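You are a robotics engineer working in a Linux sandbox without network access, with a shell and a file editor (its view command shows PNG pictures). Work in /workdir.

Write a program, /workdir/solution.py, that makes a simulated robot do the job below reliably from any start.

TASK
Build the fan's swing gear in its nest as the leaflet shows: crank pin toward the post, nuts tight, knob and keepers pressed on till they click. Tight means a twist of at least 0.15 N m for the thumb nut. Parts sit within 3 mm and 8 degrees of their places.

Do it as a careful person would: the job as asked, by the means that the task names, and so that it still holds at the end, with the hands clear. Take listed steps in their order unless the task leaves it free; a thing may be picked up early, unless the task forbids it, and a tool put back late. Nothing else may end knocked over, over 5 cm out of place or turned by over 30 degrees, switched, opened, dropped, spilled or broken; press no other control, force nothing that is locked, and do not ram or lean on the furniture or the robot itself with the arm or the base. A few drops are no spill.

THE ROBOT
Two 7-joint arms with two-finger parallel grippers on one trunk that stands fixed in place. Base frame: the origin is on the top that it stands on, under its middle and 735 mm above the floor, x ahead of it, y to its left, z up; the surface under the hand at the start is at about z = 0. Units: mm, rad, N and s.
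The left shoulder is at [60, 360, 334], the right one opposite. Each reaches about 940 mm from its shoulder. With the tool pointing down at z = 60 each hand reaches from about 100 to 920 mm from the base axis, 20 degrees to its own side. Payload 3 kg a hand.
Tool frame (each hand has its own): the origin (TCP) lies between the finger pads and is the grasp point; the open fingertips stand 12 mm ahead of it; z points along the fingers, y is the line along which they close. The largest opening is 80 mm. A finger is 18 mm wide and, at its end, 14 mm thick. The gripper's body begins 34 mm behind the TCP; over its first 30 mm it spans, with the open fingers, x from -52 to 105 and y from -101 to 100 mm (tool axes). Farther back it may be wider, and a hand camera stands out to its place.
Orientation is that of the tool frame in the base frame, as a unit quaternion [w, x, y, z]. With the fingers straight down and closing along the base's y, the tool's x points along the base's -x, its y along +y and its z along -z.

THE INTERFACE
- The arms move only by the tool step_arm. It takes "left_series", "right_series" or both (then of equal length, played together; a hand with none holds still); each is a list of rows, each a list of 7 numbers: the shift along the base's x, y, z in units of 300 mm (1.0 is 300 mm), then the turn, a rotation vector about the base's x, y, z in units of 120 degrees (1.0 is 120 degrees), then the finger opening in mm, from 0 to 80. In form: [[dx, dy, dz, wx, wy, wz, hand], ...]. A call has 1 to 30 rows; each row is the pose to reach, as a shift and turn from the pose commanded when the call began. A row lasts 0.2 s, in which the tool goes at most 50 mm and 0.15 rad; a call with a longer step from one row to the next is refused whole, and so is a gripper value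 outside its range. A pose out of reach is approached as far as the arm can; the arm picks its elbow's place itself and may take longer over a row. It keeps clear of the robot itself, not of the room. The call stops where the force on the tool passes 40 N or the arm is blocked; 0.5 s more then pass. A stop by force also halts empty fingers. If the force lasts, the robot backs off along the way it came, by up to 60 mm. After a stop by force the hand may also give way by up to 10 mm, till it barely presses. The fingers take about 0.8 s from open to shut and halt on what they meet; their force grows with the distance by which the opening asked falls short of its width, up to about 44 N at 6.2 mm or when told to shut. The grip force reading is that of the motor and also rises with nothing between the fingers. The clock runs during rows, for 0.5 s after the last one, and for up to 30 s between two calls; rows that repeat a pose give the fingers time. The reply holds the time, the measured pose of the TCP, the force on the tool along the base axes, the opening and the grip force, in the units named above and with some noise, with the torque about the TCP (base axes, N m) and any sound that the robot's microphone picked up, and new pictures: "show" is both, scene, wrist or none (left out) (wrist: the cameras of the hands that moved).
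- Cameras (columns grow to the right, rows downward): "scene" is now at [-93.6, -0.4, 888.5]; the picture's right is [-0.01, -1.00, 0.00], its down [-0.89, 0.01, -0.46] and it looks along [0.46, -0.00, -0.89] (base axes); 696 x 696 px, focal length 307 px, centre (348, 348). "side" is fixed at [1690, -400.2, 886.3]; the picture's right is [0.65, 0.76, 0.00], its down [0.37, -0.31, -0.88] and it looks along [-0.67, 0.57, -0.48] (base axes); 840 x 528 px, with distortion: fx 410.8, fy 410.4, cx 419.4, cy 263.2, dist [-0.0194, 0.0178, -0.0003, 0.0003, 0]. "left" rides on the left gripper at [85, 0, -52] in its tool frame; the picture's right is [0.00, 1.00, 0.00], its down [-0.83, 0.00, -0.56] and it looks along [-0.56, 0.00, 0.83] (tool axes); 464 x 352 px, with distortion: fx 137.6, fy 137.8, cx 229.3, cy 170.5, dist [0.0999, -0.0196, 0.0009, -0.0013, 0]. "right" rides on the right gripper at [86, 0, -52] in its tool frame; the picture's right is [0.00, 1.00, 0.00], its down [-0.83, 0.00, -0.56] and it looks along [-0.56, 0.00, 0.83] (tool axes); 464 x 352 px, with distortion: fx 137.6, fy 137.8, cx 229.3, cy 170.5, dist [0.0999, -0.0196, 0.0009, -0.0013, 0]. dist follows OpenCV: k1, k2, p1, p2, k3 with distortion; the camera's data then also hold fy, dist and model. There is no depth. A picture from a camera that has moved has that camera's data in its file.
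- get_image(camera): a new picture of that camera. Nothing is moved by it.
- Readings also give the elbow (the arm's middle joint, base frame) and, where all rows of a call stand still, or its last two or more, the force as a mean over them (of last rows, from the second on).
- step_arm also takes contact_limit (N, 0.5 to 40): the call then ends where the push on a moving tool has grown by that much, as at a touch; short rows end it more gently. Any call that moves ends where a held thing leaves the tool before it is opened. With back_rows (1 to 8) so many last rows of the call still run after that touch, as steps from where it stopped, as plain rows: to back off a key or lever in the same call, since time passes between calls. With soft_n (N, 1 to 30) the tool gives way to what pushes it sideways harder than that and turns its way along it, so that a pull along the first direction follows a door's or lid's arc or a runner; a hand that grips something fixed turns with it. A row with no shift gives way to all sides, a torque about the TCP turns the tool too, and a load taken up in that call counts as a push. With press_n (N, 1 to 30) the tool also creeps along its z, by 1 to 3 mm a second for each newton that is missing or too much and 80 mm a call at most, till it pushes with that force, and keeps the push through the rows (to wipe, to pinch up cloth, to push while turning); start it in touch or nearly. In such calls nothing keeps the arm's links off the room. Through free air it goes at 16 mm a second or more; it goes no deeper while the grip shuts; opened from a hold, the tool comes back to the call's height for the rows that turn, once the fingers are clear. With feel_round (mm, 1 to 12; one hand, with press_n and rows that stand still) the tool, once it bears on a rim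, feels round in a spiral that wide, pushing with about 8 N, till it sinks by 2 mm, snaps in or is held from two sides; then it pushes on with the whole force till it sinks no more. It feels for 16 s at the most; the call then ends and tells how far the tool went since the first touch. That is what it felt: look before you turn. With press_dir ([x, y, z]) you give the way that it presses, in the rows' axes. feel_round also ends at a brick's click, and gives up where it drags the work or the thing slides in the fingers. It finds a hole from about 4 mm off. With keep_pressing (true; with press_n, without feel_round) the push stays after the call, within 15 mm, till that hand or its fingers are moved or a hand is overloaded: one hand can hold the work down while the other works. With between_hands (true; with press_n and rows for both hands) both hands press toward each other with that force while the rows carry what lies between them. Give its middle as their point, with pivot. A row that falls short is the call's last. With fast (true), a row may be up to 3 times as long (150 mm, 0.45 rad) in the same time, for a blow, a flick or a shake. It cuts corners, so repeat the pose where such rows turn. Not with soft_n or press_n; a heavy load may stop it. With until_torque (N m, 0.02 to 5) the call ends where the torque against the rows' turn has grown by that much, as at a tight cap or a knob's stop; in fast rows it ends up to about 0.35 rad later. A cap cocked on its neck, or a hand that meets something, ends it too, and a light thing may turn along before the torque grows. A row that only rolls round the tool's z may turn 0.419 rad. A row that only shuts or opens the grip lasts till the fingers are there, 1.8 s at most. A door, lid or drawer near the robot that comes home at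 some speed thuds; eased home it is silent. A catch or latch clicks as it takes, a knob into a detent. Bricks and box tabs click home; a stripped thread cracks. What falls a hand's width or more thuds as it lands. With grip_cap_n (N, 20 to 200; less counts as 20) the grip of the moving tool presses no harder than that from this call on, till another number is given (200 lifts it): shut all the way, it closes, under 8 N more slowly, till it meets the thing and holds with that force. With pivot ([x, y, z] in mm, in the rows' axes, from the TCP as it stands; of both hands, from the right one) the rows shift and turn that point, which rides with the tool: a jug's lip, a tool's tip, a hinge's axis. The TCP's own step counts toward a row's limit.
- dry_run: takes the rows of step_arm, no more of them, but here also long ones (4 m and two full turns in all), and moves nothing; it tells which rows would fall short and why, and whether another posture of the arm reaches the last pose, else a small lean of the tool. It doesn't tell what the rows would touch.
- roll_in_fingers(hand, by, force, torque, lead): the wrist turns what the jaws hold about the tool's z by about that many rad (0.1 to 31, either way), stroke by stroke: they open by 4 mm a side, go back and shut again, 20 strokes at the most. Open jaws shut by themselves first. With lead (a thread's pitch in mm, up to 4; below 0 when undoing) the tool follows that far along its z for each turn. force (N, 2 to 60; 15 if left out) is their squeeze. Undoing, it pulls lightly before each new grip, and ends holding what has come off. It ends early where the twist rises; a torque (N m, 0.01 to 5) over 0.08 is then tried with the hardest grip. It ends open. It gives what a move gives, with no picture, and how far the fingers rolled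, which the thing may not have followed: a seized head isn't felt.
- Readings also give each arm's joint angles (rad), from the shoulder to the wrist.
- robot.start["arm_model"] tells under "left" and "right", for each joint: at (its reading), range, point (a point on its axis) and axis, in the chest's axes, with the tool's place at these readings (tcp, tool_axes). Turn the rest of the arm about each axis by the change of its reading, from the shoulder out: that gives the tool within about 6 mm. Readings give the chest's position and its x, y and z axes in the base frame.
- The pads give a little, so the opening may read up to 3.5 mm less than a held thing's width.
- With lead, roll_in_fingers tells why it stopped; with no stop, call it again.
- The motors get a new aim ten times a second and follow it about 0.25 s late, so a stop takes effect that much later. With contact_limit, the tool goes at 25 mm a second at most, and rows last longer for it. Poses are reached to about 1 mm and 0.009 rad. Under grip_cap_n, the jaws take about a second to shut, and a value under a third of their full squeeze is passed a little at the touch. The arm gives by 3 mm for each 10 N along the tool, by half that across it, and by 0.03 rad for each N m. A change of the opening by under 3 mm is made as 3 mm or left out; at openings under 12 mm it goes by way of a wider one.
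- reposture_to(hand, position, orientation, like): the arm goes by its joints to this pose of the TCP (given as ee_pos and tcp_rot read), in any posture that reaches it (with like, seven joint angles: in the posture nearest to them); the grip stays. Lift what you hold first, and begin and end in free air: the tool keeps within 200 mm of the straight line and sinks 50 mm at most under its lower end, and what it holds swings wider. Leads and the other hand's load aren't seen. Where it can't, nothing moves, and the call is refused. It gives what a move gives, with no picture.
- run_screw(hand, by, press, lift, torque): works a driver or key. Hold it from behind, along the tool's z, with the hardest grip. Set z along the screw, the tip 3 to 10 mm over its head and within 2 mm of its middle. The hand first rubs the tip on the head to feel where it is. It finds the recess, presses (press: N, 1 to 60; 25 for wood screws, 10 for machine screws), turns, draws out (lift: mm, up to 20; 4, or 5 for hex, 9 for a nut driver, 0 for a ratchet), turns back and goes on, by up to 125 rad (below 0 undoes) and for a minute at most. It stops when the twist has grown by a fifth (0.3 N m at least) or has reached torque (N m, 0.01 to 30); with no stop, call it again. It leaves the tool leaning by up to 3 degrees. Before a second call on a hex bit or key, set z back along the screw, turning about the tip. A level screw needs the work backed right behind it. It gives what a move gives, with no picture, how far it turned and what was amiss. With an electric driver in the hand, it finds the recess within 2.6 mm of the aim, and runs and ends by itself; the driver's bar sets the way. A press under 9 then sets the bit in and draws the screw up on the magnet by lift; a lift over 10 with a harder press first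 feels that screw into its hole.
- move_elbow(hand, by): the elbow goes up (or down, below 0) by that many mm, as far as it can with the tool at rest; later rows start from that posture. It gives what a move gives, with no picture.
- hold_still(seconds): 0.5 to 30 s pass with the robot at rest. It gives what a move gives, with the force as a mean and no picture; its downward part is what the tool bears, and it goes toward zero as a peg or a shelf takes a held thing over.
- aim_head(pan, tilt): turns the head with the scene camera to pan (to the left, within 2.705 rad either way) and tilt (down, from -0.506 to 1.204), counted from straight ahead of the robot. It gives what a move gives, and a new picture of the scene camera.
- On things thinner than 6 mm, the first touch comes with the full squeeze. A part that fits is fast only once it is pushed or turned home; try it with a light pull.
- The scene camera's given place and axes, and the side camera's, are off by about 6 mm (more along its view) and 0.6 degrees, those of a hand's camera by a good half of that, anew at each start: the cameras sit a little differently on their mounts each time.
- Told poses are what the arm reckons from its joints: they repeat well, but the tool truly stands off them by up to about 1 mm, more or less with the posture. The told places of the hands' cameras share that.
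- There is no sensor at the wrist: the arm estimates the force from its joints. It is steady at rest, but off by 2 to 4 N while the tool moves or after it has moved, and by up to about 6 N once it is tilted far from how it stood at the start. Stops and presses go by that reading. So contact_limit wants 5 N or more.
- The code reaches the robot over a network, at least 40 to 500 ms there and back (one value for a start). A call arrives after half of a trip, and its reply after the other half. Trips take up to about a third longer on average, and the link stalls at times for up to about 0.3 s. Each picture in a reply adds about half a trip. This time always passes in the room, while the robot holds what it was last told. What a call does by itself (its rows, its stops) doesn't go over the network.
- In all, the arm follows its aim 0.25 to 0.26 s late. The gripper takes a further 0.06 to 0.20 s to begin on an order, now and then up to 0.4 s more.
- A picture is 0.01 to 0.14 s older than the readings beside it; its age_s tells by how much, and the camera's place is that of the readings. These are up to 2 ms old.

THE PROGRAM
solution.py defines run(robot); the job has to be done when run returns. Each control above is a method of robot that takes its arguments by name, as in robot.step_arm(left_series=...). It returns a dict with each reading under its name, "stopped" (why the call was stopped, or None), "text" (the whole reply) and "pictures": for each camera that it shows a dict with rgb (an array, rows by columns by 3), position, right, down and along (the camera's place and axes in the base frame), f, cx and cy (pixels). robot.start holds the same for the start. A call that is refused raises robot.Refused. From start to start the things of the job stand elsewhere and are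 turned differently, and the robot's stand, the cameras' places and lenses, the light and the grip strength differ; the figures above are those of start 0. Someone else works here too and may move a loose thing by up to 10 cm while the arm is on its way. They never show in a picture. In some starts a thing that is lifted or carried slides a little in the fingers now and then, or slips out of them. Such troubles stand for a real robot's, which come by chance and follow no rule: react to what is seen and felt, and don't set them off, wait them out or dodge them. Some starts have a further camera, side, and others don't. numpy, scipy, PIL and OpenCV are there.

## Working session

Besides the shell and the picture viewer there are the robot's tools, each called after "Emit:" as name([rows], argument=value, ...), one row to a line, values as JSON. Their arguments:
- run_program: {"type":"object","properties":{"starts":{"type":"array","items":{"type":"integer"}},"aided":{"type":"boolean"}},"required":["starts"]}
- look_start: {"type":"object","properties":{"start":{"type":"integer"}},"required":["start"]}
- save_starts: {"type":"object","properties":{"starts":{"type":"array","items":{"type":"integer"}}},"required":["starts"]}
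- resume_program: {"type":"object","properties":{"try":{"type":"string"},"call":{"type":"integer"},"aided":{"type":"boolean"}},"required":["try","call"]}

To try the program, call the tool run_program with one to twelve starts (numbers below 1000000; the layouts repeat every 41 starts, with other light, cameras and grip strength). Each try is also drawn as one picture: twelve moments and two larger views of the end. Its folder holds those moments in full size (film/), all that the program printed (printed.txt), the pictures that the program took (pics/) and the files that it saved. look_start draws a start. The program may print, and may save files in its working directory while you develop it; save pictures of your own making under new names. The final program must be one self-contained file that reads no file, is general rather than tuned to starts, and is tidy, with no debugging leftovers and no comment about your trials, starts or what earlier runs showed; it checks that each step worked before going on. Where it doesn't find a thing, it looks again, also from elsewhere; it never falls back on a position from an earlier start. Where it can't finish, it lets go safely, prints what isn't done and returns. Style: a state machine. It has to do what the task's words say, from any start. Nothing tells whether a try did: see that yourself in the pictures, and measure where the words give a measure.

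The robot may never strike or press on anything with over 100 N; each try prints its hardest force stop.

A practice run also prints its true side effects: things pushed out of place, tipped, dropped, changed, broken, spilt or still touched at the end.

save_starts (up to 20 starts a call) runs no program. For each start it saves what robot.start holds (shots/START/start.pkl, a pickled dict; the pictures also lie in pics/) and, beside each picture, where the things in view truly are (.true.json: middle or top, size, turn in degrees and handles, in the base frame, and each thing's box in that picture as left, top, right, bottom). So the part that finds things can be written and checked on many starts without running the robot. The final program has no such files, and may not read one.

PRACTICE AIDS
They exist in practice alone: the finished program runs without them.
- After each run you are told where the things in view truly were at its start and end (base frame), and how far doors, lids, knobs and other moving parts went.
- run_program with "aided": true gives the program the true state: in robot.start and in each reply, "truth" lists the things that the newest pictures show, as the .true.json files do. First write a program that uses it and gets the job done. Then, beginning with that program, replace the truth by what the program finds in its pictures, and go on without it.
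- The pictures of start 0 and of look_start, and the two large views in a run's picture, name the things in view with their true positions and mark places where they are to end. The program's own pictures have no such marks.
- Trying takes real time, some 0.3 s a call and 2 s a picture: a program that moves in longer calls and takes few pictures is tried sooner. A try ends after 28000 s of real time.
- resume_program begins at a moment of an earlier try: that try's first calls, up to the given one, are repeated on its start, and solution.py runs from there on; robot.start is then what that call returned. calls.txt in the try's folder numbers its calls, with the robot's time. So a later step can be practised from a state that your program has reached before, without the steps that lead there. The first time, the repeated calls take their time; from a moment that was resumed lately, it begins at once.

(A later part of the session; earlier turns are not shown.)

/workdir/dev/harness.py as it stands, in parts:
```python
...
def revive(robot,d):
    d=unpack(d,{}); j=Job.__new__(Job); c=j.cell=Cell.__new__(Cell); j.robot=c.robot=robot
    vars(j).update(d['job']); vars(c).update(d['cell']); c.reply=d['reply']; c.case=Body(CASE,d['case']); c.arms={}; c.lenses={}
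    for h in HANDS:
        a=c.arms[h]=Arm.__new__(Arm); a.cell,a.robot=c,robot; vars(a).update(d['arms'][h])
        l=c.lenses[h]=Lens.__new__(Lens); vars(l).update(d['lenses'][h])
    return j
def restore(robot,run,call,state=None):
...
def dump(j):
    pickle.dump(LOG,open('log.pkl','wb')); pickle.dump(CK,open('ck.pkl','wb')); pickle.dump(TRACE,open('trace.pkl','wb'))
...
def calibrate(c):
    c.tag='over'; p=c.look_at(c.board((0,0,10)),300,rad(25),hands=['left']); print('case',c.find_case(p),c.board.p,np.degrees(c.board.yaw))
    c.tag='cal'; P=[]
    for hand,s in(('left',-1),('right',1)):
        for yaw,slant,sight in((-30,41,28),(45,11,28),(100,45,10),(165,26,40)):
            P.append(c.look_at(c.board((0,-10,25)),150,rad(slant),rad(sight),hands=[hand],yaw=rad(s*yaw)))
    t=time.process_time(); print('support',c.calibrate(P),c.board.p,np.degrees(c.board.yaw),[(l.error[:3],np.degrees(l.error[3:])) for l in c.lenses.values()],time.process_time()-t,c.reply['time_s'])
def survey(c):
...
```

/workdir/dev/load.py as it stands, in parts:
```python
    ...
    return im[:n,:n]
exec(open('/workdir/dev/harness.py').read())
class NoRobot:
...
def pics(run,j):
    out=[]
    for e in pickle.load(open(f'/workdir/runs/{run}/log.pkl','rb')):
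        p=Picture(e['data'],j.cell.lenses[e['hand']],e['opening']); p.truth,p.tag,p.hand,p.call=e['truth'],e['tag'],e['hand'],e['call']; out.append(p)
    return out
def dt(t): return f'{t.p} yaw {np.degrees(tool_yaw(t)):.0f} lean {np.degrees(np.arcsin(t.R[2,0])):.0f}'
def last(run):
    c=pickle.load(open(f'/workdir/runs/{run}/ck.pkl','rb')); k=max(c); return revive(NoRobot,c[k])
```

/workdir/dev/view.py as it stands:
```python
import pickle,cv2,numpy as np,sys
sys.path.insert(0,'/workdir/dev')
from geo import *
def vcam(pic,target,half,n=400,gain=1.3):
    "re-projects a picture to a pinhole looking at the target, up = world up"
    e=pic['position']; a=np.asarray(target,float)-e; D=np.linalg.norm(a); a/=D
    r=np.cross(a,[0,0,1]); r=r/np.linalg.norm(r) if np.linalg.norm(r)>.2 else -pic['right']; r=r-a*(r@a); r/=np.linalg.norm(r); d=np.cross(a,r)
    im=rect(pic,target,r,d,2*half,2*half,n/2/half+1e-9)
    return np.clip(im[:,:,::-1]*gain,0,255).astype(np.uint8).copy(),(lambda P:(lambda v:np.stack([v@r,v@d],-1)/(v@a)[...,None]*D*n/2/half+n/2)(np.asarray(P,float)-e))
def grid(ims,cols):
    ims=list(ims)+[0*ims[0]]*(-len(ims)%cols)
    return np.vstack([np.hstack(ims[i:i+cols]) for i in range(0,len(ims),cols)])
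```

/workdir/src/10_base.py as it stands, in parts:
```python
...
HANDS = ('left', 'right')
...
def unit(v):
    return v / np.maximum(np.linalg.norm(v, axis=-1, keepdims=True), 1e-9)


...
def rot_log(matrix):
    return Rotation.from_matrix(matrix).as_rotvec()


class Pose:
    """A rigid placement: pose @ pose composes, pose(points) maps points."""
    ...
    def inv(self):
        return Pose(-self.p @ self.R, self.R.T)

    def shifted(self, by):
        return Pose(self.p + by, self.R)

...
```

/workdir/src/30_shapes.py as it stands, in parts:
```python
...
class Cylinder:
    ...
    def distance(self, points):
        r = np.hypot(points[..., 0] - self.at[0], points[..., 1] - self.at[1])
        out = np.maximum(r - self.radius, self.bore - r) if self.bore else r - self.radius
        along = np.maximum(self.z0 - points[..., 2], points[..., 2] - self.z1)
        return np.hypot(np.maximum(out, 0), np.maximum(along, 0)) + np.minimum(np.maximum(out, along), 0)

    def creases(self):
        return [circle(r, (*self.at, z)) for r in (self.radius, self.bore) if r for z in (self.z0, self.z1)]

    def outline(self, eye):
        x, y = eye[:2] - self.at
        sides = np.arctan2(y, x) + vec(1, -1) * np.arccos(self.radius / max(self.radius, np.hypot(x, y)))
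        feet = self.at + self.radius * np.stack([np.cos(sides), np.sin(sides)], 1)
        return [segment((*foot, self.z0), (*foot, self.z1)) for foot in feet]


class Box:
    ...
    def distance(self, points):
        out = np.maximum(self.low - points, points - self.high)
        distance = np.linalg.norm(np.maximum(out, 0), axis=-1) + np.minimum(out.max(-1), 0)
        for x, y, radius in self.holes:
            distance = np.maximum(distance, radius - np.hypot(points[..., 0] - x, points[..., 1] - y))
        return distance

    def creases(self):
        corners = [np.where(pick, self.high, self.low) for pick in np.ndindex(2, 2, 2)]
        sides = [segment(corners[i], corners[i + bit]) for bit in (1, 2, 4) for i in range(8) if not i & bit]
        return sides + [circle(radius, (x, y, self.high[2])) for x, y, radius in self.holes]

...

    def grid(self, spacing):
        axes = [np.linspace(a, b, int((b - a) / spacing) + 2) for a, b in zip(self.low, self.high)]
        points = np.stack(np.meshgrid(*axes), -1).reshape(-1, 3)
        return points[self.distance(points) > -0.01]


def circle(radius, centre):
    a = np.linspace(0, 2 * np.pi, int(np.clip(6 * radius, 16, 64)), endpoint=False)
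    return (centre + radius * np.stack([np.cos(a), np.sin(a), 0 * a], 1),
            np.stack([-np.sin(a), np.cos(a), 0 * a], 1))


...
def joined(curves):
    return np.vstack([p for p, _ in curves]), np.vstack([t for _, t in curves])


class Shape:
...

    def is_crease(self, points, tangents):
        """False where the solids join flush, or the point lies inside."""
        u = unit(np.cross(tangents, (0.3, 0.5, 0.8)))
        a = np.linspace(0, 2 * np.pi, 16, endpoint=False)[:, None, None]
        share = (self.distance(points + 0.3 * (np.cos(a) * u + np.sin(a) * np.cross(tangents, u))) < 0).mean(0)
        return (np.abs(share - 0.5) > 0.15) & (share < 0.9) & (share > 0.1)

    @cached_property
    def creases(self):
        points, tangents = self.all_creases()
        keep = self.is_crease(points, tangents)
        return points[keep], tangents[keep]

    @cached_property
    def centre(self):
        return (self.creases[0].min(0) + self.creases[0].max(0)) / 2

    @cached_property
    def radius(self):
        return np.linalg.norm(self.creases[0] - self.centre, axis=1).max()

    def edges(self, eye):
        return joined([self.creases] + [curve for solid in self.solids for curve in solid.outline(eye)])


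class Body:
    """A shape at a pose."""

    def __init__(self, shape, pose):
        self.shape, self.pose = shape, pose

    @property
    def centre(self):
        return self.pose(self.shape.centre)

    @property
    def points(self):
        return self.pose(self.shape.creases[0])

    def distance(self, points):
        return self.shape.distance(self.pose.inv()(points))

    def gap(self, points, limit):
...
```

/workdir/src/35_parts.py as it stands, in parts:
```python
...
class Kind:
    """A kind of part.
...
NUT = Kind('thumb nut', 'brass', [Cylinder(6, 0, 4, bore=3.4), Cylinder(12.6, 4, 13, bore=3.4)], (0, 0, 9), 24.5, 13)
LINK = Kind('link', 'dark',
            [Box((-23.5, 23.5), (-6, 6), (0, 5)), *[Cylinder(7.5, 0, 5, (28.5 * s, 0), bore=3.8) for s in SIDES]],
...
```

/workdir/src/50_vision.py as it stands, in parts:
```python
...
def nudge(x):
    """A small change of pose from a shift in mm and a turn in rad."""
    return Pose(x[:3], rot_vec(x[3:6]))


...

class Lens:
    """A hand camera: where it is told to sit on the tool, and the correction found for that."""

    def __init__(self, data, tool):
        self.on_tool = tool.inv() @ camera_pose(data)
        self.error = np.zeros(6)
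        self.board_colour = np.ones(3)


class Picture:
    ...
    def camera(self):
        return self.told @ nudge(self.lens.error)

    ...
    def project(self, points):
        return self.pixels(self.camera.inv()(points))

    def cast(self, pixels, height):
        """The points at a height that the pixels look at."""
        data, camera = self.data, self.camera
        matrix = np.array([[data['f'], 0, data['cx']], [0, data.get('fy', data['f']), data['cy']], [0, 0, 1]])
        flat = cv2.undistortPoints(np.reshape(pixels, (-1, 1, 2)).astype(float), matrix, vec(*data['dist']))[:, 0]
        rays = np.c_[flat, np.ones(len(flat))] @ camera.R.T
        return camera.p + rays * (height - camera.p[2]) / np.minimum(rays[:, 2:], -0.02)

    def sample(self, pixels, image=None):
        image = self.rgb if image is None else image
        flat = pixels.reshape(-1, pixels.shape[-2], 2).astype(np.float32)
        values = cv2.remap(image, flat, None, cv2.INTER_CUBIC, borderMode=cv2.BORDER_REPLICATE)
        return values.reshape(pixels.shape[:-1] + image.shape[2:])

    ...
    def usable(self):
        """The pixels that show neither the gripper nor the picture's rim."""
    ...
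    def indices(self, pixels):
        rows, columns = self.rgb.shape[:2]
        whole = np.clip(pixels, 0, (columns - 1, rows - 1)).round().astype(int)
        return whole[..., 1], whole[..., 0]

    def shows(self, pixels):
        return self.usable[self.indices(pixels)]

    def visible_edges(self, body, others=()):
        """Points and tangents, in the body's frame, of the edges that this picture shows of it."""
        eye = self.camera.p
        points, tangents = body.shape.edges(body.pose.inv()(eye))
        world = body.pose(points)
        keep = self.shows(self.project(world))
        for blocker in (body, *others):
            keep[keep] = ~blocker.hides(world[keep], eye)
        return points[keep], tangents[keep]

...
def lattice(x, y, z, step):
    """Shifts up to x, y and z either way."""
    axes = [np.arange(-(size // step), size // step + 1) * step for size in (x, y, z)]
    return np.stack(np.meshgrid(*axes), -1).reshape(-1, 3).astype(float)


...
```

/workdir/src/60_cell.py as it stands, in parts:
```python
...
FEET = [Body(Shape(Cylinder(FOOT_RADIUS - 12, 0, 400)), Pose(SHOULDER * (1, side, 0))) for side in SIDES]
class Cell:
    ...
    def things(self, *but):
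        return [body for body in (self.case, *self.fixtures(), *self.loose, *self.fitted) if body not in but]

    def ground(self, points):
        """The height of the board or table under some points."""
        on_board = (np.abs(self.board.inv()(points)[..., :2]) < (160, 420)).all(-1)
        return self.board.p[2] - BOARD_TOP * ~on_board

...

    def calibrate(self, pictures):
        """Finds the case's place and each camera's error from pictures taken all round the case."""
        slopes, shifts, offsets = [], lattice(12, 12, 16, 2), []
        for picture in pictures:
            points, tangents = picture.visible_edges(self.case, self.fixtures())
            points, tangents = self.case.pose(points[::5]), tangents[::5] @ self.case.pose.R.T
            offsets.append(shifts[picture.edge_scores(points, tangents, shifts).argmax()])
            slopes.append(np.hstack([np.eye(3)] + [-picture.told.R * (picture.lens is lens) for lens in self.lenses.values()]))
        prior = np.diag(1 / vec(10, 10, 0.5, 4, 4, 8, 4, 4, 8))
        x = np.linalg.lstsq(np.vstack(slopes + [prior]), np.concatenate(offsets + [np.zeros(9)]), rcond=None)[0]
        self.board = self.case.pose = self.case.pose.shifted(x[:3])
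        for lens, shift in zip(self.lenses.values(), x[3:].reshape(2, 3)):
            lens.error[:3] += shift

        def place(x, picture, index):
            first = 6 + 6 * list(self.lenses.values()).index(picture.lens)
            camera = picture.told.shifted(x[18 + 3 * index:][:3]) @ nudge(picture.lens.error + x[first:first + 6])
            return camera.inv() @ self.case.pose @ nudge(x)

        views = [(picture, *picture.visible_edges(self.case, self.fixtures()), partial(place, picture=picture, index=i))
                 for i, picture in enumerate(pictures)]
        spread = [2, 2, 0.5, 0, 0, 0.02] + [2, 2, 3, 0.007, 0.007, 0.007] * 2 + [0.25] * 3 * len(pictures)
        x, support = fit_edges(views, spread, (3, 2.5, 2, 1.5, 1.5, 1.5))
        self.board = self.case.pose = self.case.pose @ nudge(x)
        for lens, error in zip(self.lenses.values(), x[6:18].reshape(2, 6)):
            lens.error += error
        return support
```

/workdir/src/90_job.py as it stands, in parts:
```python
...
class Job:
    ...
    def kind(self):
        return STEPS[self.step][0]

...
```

View /tmp/s.png

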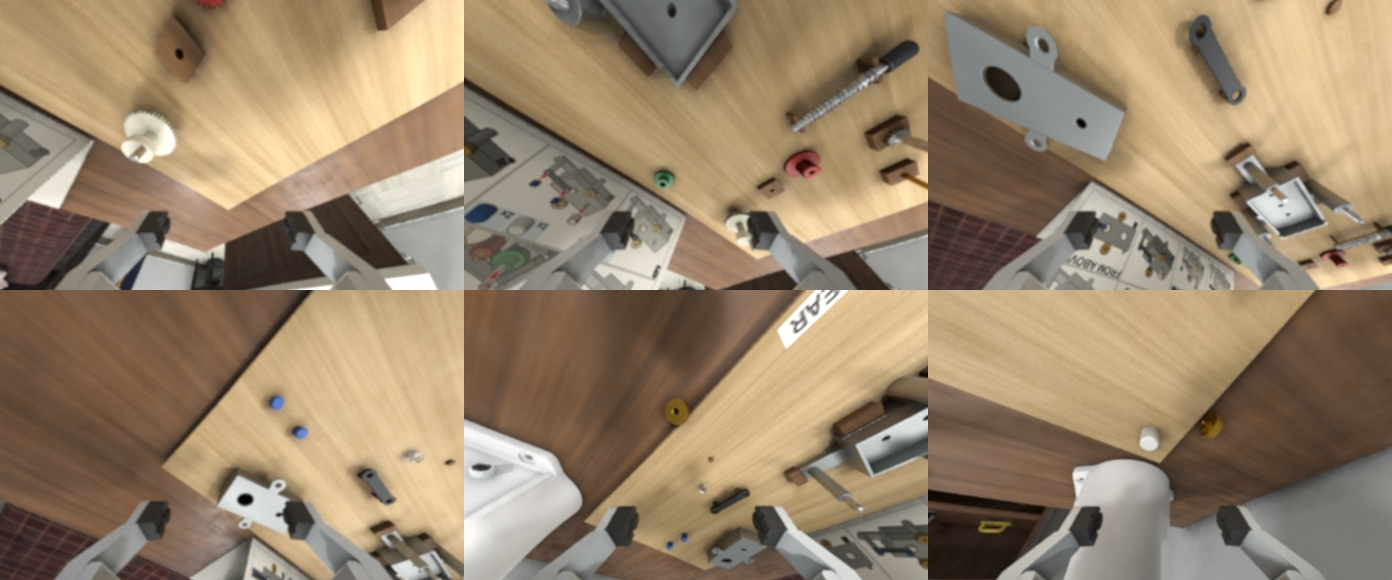

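View /tmp/s2.png

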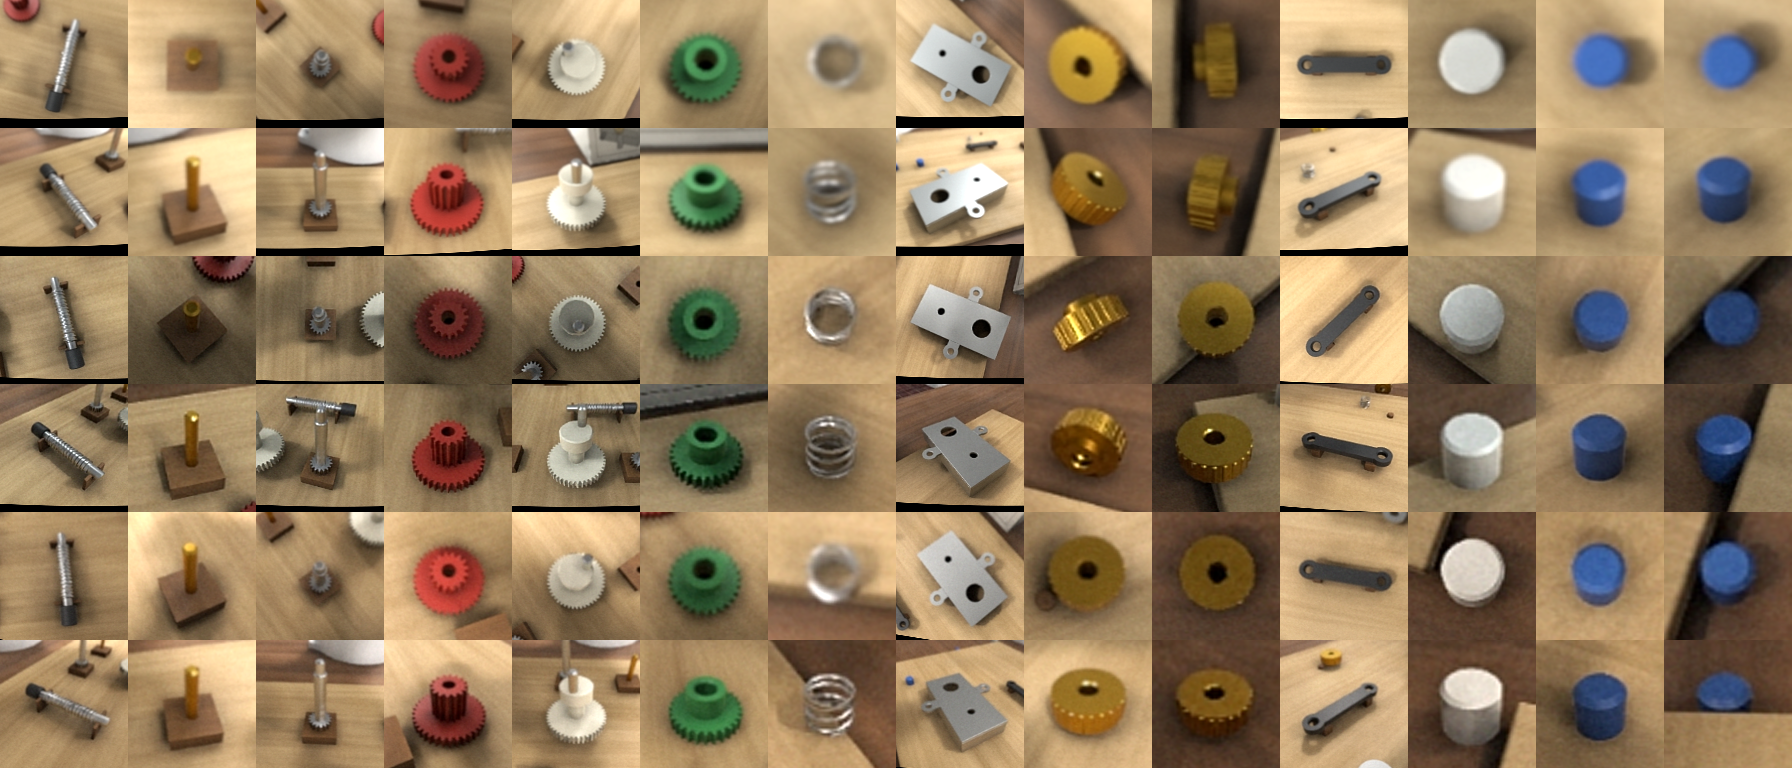

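```bash
cd /workdir && cat > /tmp/a.py <<'E'
exec(open('/workdir/dev/load.py').read())
import matplotlib
E
python3 /tmp/a.py 2>&1 | tail -1; cat > /tmp/a.py <<'E'
exec(open('/workdir/dev/load.py').read())
def sil(p,b):
    m=np.zeros(p.rgb.shape[:2],np.uint8)
    for s in b.shape.solids:
        P=b.pose(joined(s.creases())[0])
        if (p.camera.inv()(P)[:,2]<10).any(): continue
        cv2.fillConvexPoly(m,cv2.convexHull((p.project(P)*8).astype(np.int32)),1,shift=3)
    return m
def feat(rgb):
    l=np.log(rgb+4); return np.stack([l[...,0]-l[...,1],l[...,2]-l[...,1],l[...,1]],-1)
D={}
vv,uu=np.mgrid[:352,:464]; px=np.stack([uu,vv],-1)
for s in (0,1,3,4,5,9,12,13,15):
    run=f'020_start{s}'; j=last(run); c=j.cell; P=pics(run,j); meds={'left':[],'right':[]}; per=[]
    for p in P[1:]:
        G=c.board.inv()(p.cast(px[::2,::2],12)).reshape(176,232,3); near=np.linalg.norm(c.board(G)-p.camera.p,axis=-1)<320
        cov=sum(sil(p,b) for b in c.things()+FEET); free=(cv2.dilate(cov,np.ones((9,9)))==0)[::2,::2]&p.usable[::2,::2]&near
        F=feat(p.rgb); board=free&(abs(G[...,0])<135)&(abs(G[...,1])<410); table=free&((G[...,0]<-175)|((abs(G[...,1])>440)&(abs(G[...,1])<640)&(G[...,0]<160)))&(c.board(G)[...,0]>90)
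        m=np.median(F[::2,::2][board],0) if board.sum()>800 else None
        if m is not None: meds[p.hand].append(m)
        per.append((p,F,board,table,m))
    for h in HANDS: print(s,h,len(meds[h]),np.mean(meds[h],0),np.std(meds[h],0))
    for p,F,board,table,m in per:
        ref=np.mean(meds[p.hand],0); F=F-ref
        D.setdefault('board',[]).append(F[::2,::2][board][::20]); D.setdefault('table',[]).append(F[::2,::2][table][::10])
        if p.tag.startswith('inspect'):
            for b in c.loose:
                if b.kind.name in p.tag and np.linalg.norm(b.centre-p.camera.p)<190:
                    m=cv2.erode(sil(p,b),np.ones((5,5)))>0; D.setdefault(b.kind.name,[]).append(F[m&p.usable][::3])
ims=[]
for k,v in D.items():
    v=np.vstack(v); print(k,len(v),*[np.percentile(v[:,i],[1,10,50,90,99]) for i in range(3)])
    H=np.histogram2d(v[:,1],v[:,0],260,[[-1.6,1.4],[-1.3,1.7]])[0]; im=cv2.applyColorMap((np.log1p(H)/np.log1p(H.max())*255).astype(np.uint8),cv2.COLORMAP_INFERNO)
    cv2.line(im,(int(1.3/3*260),0),(int(1.3/3*260),260),(90,90,90)); cv2.line(im,(0,int(1.6/3*260)),(260,int(1.6/3*260)),(90,90,90))
    cv2.putText(im,k,(5,15),0,.5,(255,255,255)); ims.append(im)
cv2.imwrite('/tmp/s.png',V.grid(ims,5))
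pickle.dump(D,open('/tmp/col.pkl','wb'))
E
time python3 /tmp/a.py
```

```text
ModuleNotFoundError: No module named 'matplotlib'
0 left 13 [ 0.21 -0.34  4.9 ] [0.01 0.02 0.1 ]
0 right 29 [ 0.18 -0.32  5.  ] [0.01 0.02 0.11]
1 left 20 [ 0.06 -0.25  5.06] [0.   0.01 0.08]
1 right 21 [ 0.11 -0.26  5.  ] [0.01 0.01 0.09]
3 left 14 [ 0.17 -0.34  5.06] [0.01 0.01 0.12]
3 right 28 [ 0.17 -0.34  5.08] [0.01 0.02 0.14]
4 left 16 [ 0.16 -0.3   4.82] [0.01 0.01 0.11]
4 right 26 [ 0.23 -0.35  4.87] [0.01 0.01 0.11]
5 left 11 [ 0.2  -0.39  4.84] [0.01 0.01 0.13]
5 right 31 [ 0.18 -0.34  4.97] [0.01 0.01 0.11]
9 left 11 [ 0.15 -0.28  5.1 ] [0.01 0.02 0.09]
9 right 31 [ 0.15 -0.3   5.11] [0.01 0.02 0.11]
12 left 21 [ 0.12 -0.24  4.91] [0.01 0.01 0.11]
12 right 21 [ 0.14 -0.24  5.01] [0.01 0.02 0.11]
13 left 15 [ 0.18 -0.36  5.01] [0.   0.01 0.08]
13 right 27 [ 0.17 -0.33  5.09] [0.01 0.02 0.09]
15 left 15 [ 0.18 -0.32  5.05] [0.01 0.01 0.11]
15 right 27 [ 0.14 -0.29  4.93] [0.01 0.01 0.1 ]
board 209666 [-0.04 -0.02 -0.    0.02  0.04] [-0.06 -0.04 -0.    0.04  0.06] [-0.62 -0.26  0.01  0.2   0.34]
table 122003 [-0.15  0.02  0.1   0.14  0.17] [-0.05 -0.    0.06  0.16  0.28] [-1.19 -0.91 -0.6  -0.13  0.27]
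idler axle 1470 [-0.    0.09  0.29  0.38  0.45] [-2.24 -1.62 -0.97 -0.09 -0.  ] [-1.8  -1.37 -0.73 -0.37  0.26]
crank gear 21138 [-0.16 -0.15 -0.13 -0.1  -0.04] [0.05 0.16 0.2  0.23 0.3 ] [-0.57 -0.23  0.19  0.43  0.57]
clutch spindle 3461 [-0.18 -0.16 -0.06  0.04  0.22] [-0.21 -0.04  0.16  0.29  0.32] [-1.56 -0.85 -0.41 -0.17  0.19]
idler gear 17639 [0.31 0.56 0.8  1.09 1.71] [-0.41 -0.05  0.16  0.23  0.29] [-3.06 -1.89 -1.04 -0.5  -0.21]
worm gear 6711 [-1.48 -0.91 -0.77 -0.52 -0.18] [-0.91 -0.41 -0.21 -0.09  0.13] [-2.93 -1.16 -0.47 -0.09  0.14]
worm shaft 7662 [-0.21 -0.18 -0.15 -0.08  0.02] [-0.01  0.18  0.28  0.31  0.34] [-1.54 -1.26 -0.34  0.14  0.46]
thumb nut 17324 [0.01 0.07 0.11 0.29 0.61] [-1.98 -1.3  -0.79 -0.53  0.07] [-2.79 -1.14 -0.53 -0.27  0.05]
link 10305 [-0.22 -0.19 -0.17 -0.04  0.09] [-0.02  0.13  0.3   0.33  0.35] [-2.45 -1.28 -0.83 -0.33 -0.15]
lid 40343 [-0.2  -0.19 -0.18 -0.03  0.07] [-0.09  0.07  0.29  0.3   0.32] [-2.87 -0.59 -0.09  0.18  0.44]
clutch spring 2300 [-0.15 -0.13 -0.07  0.    0.07] [-0.01  0.04  0.17  0.27  0.3 ] [-1.34 -0.82 -0.38  0.    0.41]
keeper 11188 [-0.71 -0.65 -0.49 -0.14  0.  ] [-0.01  0.44  0.75  0.83  0.88] [-1.84 -1.26 -0.66 -0.25  0.15]
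pull knob 5530 [-0.18 -0.16 -0.15 -0.1  -0.07] [0.15 0.2  0.26 0.29 0.3 ] [-0.67 -0.27  0.19  0.46  0.54]
real	0m11.799s
user	0m11.598s
sys	0m0.258s
```

View /tmp/s.png

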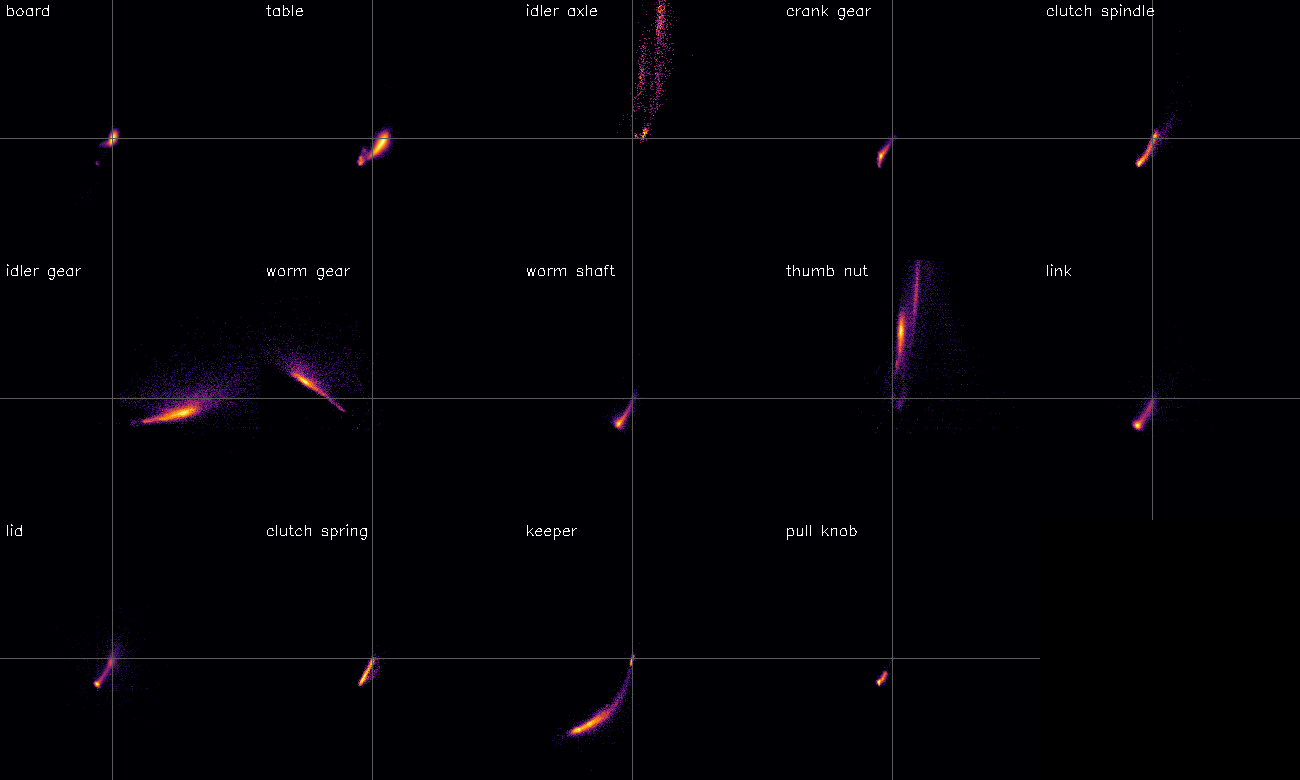

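```bash
cd /workdir && python3 - <<'E'
s=open('src/30_shapes.py').read()
s=s.replace('''    def outline(self, eye):
        x, y = eye[:2] - self.at''','''    def rims(self):
        """Points whose hull is the outline, then the two ends of each hole through it."""
        ends = [[circle(r, (*self.at, z))[0][::2] for z in (self.z0, self.z1)] for r in (self.radius, self.bore) if r]
        return [np.vstack(ends[0]), *ends[1:]]

    def outline(self, eye):
        x, y = eye[:2] - self.at''')
s=s.replace('''    def outline(self, eye):
        return []
''','''    def rims(self):
        ends = [[circle(r, (x, y, z))[0][::2] for z in (self.low[2], self.high[2])] for x, y, r in self.holes]
        return [self.grid(60, False), *ends]

    def outline(self, eye):
        return []
''')
s=s.replace('''    def grid(self, spacing):
        axes = [np.linspace(a, b, int((b - a) / spacing) + 2) for a, b in zip(self.low, self.high)]
        points = np.stack(np.meshgrid(*axes), -1).reshape(-1, 3)
        return points[self.distance(points) > -0.01]''','''    def grid(self, spacing):
        """Points on its faces."""
        axes = [np.linspace(a, b, int((b - a) / spacing) + 2) for a, b in zip(self.low, self.high)]
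        points = np.stack(np.meshgrid(*axes), -1).reshape(-1, 3)
        return points[self.distance(points) > -0.01]''').replace("self.grid(60, False)","self.grid(60)")
s=s.replace('''    @cached_property
    def centre(self):''','''    @cached_property
    def rims(self):
        return [solid.rims() for solid in self.solids]

    @cached_property
    def centre(self):''')
open('src/30_shapes.py','w').write(s)

s=open('src/50_vision.py').read()
s=s.replace("self.board_colour = np.ones(3)","self.board_chroma = np.zeros(2)")
s=s.replace('''class Lens:''','''def ramp(x, low, high):
    return np.clip((x - low) / (high - low), 0, 1)


# How much a pixel has of a colour, from its log(red / green) and log(blue / green) less those of the board.
TINTS = {'grey': lambda r, b: ramp(0.35 * b - r, 0, 0.2) * ramp(0.35 * b - r, 0.5, 0.36),
         'red': lambda r, b: ramp(r + 0.25 * b, 0.25, 0.55),
         'green': lambda r, b: ramp(-r, 0.2, 0.5) * ramp(b, 0.35, 0.15),
         'blue': lambda r, b: ramp(b, 0.35, 0.6),
         'brass': lambda r, b: ramp(-b, 0.15, 0.55) * ramp(r, -0.25, -0.05)}


class Lens:''')
s=s.replace('''    def visible_edges(self''','''    @cached_property
    def chroma(self):
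        logs = np.log(cv2.GaussianBlur(self.rgb, (0, 0), 0.6) + 4)
        return logs[..., ::2] - logs[..., 1:2]

    def tint(self, colour):
        return TINTS[colour](*np.moveaxis(self.chroma - self.lens.board_chroma, -1, 0)).astype(np.float32)

    def silhouette(self, *bodies):
        """The pixels that some bodies cover."""
        mask = np.zeros(self.rgb.shape[:2], np.uint8)
        for body in bodies:
            to_camera = self.camera.inv() @ body.pose
            for outline, *holes in body.shape.rims:
                seen = to_camera(outline)
                if (seen[:, 2] > 5).sum() > 2:
                    loops = [self.pixels(seen[seen[:, 2] > 5])]
                    loops += [cv2.intersectConvexConvex(*[self.pixels(to_camera(end)).astype(np.float32) for end in ends])[1]
                              for ends in holes if seen[:, 2].min() > 5]
                    cv2.fillPoly(mask, [cv2.convexHull((8 * loop).astype(np.int32)) for loop in loops if loop is not None], 1, shift=3)
        return mask

    def visible_edges(self''')
s=s.replace('''    @property
    def camera(self):
        return self.told @ nudge(self.lens.error)
''','''    @property
    def camera(self):
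        return self.told @ self.lens.correction
''').replace('''        self.error = np.zeros(6)
''','''        self.correction = Pose()
''')
open('src/50_vision.py','w').write(s)

s=open('src/60_cell.py').read()
s=s.replace("lens.error[:3] += shift","lens.correction = lens.correction.shifted(shift)")
s=s.replace("@ nudge(picture.lens.error + x[first:first + 6])","@ picture.lens.correction @ nudge(x[first:first + 6])")
s=s.replace('''            lens.error += error
''','''            lens.correction = lens.correction @ nudge(error)
            lens.board_chroma = np.median(np.vstack(
                [self.bare_board(picture) for picture in pictures if picture.lens is lens]), 0)
''')
s=s.replace('''    def calibrate(self''','''    def bare_board(self, picture):
        """The chroma of the board round the case."""
        pixels = picture.project(self.board(lattice(130, 200, 0, 8)))
        return picture.chroma[picture.indices(pixels)][picture.shows(pixels)]

    def calibrate(self''')
open('src/60_cell.py','w').write(s)
s=open('src/35_parts.py').read()
s=s.replace("Kind('link', 'dark'","Kind('link', 'grey'")
open('src/35_parts.py','w').write(s)
s=open('dev/harness.py').read()
s=s.replace("[(l.error[:3],np.degrees(l.error[3:])) for l in c.lenses.values()]","[(l.correction.p,np.degrees(rot_log(l.correction.R))) for l in c.lenses.values()]")
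s=s.replace("vars(l).update(d['lenses'][h])","vars(l).update(d['lenses'][h])\n        if 'error' in vars(l): l.correction=nudge(vars(l).pop('error'))")
open('dev/harness.py','w').write(s)
s=open('dev/load.py').read()
s=s.replace("    return out\ndef dt","""    for l in j.cell.lenses.values():
        if 'board_chroma' not in vars(l): l.board_chroma=np.median(np.vstack([j.cell.bare_board(p) for p in out if p.lens is l and p.tag in('cal','survey')] or [np.array([[.16,-.31]])]),0)
    return out
def dt""")
open('dev/load.py','w').write(s)
E
cat > /tmp/a.py <<'E'
exec(open('/workdir/dev/load.py').read())
ims=[]
for s in (9,0,15):
    run=f'020_start{s}'; j=last(run); c=j.cell; P=pics(run,j); print([l.board_chroma for l in c.lenses.values()])
    G=lattice(420,680,0,2).reshape(681,421,3)[::-1,::-1].transpose(1,0,2)+c.board.p*(1,1,0)+(-40,0,0)
    acc=np.zeros(G.shape[:2]+(3,)); best=np.full(G.shape[:2],1e9)
    G[...,2]=c.ground(G)
    for p in P:
        px=p.project(G); d=np.linalg.norm(G-p.camera.p,axis=-1)/np.maximum(-unit(G-p.camera.p)[...,2],.01); ok=p.shows(px)&(d<best)&(p.camera.inv()(G)[...,2]>10)
        acc[ok]=p.sample(px)[ok]; best[ok]=d[ok]
    im=np.clip(acc,0,255).astype(np.uint8)[...,::-1].copy(); x0,y0=G[0,0,:2]
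    def uv(x,y): return (int((y0-y)/2),int((x0-x)/2))
    for x in range(-100,700,100): cv2.putText(im,str(x),(0,uv(x,0)[1]),0,.4,(0,255,0)); cv2.line(im,uv(x,900),uv(x,-900),(0,120,0))
    for y in range(-700,700,100): cv2.putText(im,str(y),(uv(0,y)[0],10),0,.4,(0,255,0)); cv2.line(im,uv(900,y),uv(-900,y),(0,120,0))
    ims.append(cv2.resize(im,None,fx=1.4,fy=1.4))
cv2.imwrite('/tmp/s.png',np.vstack(ims))
E
time python3 /tmp/a.py
```

```text
[array([ 0.15, -0.29], dtype=float32), array([ 0.15, -0.28], dtype=float32)]
[array([ 0.21, -0.34], dtype=float32), array([ 0.18, -0.3 ], dtype=float32)]
[array([ 0.17, -0.31], dtype=float32), array([ 0.13, -0.28], dtype=float32)]
real	0m5.965s
user	0m6.408s
sys	0m0.296s
```

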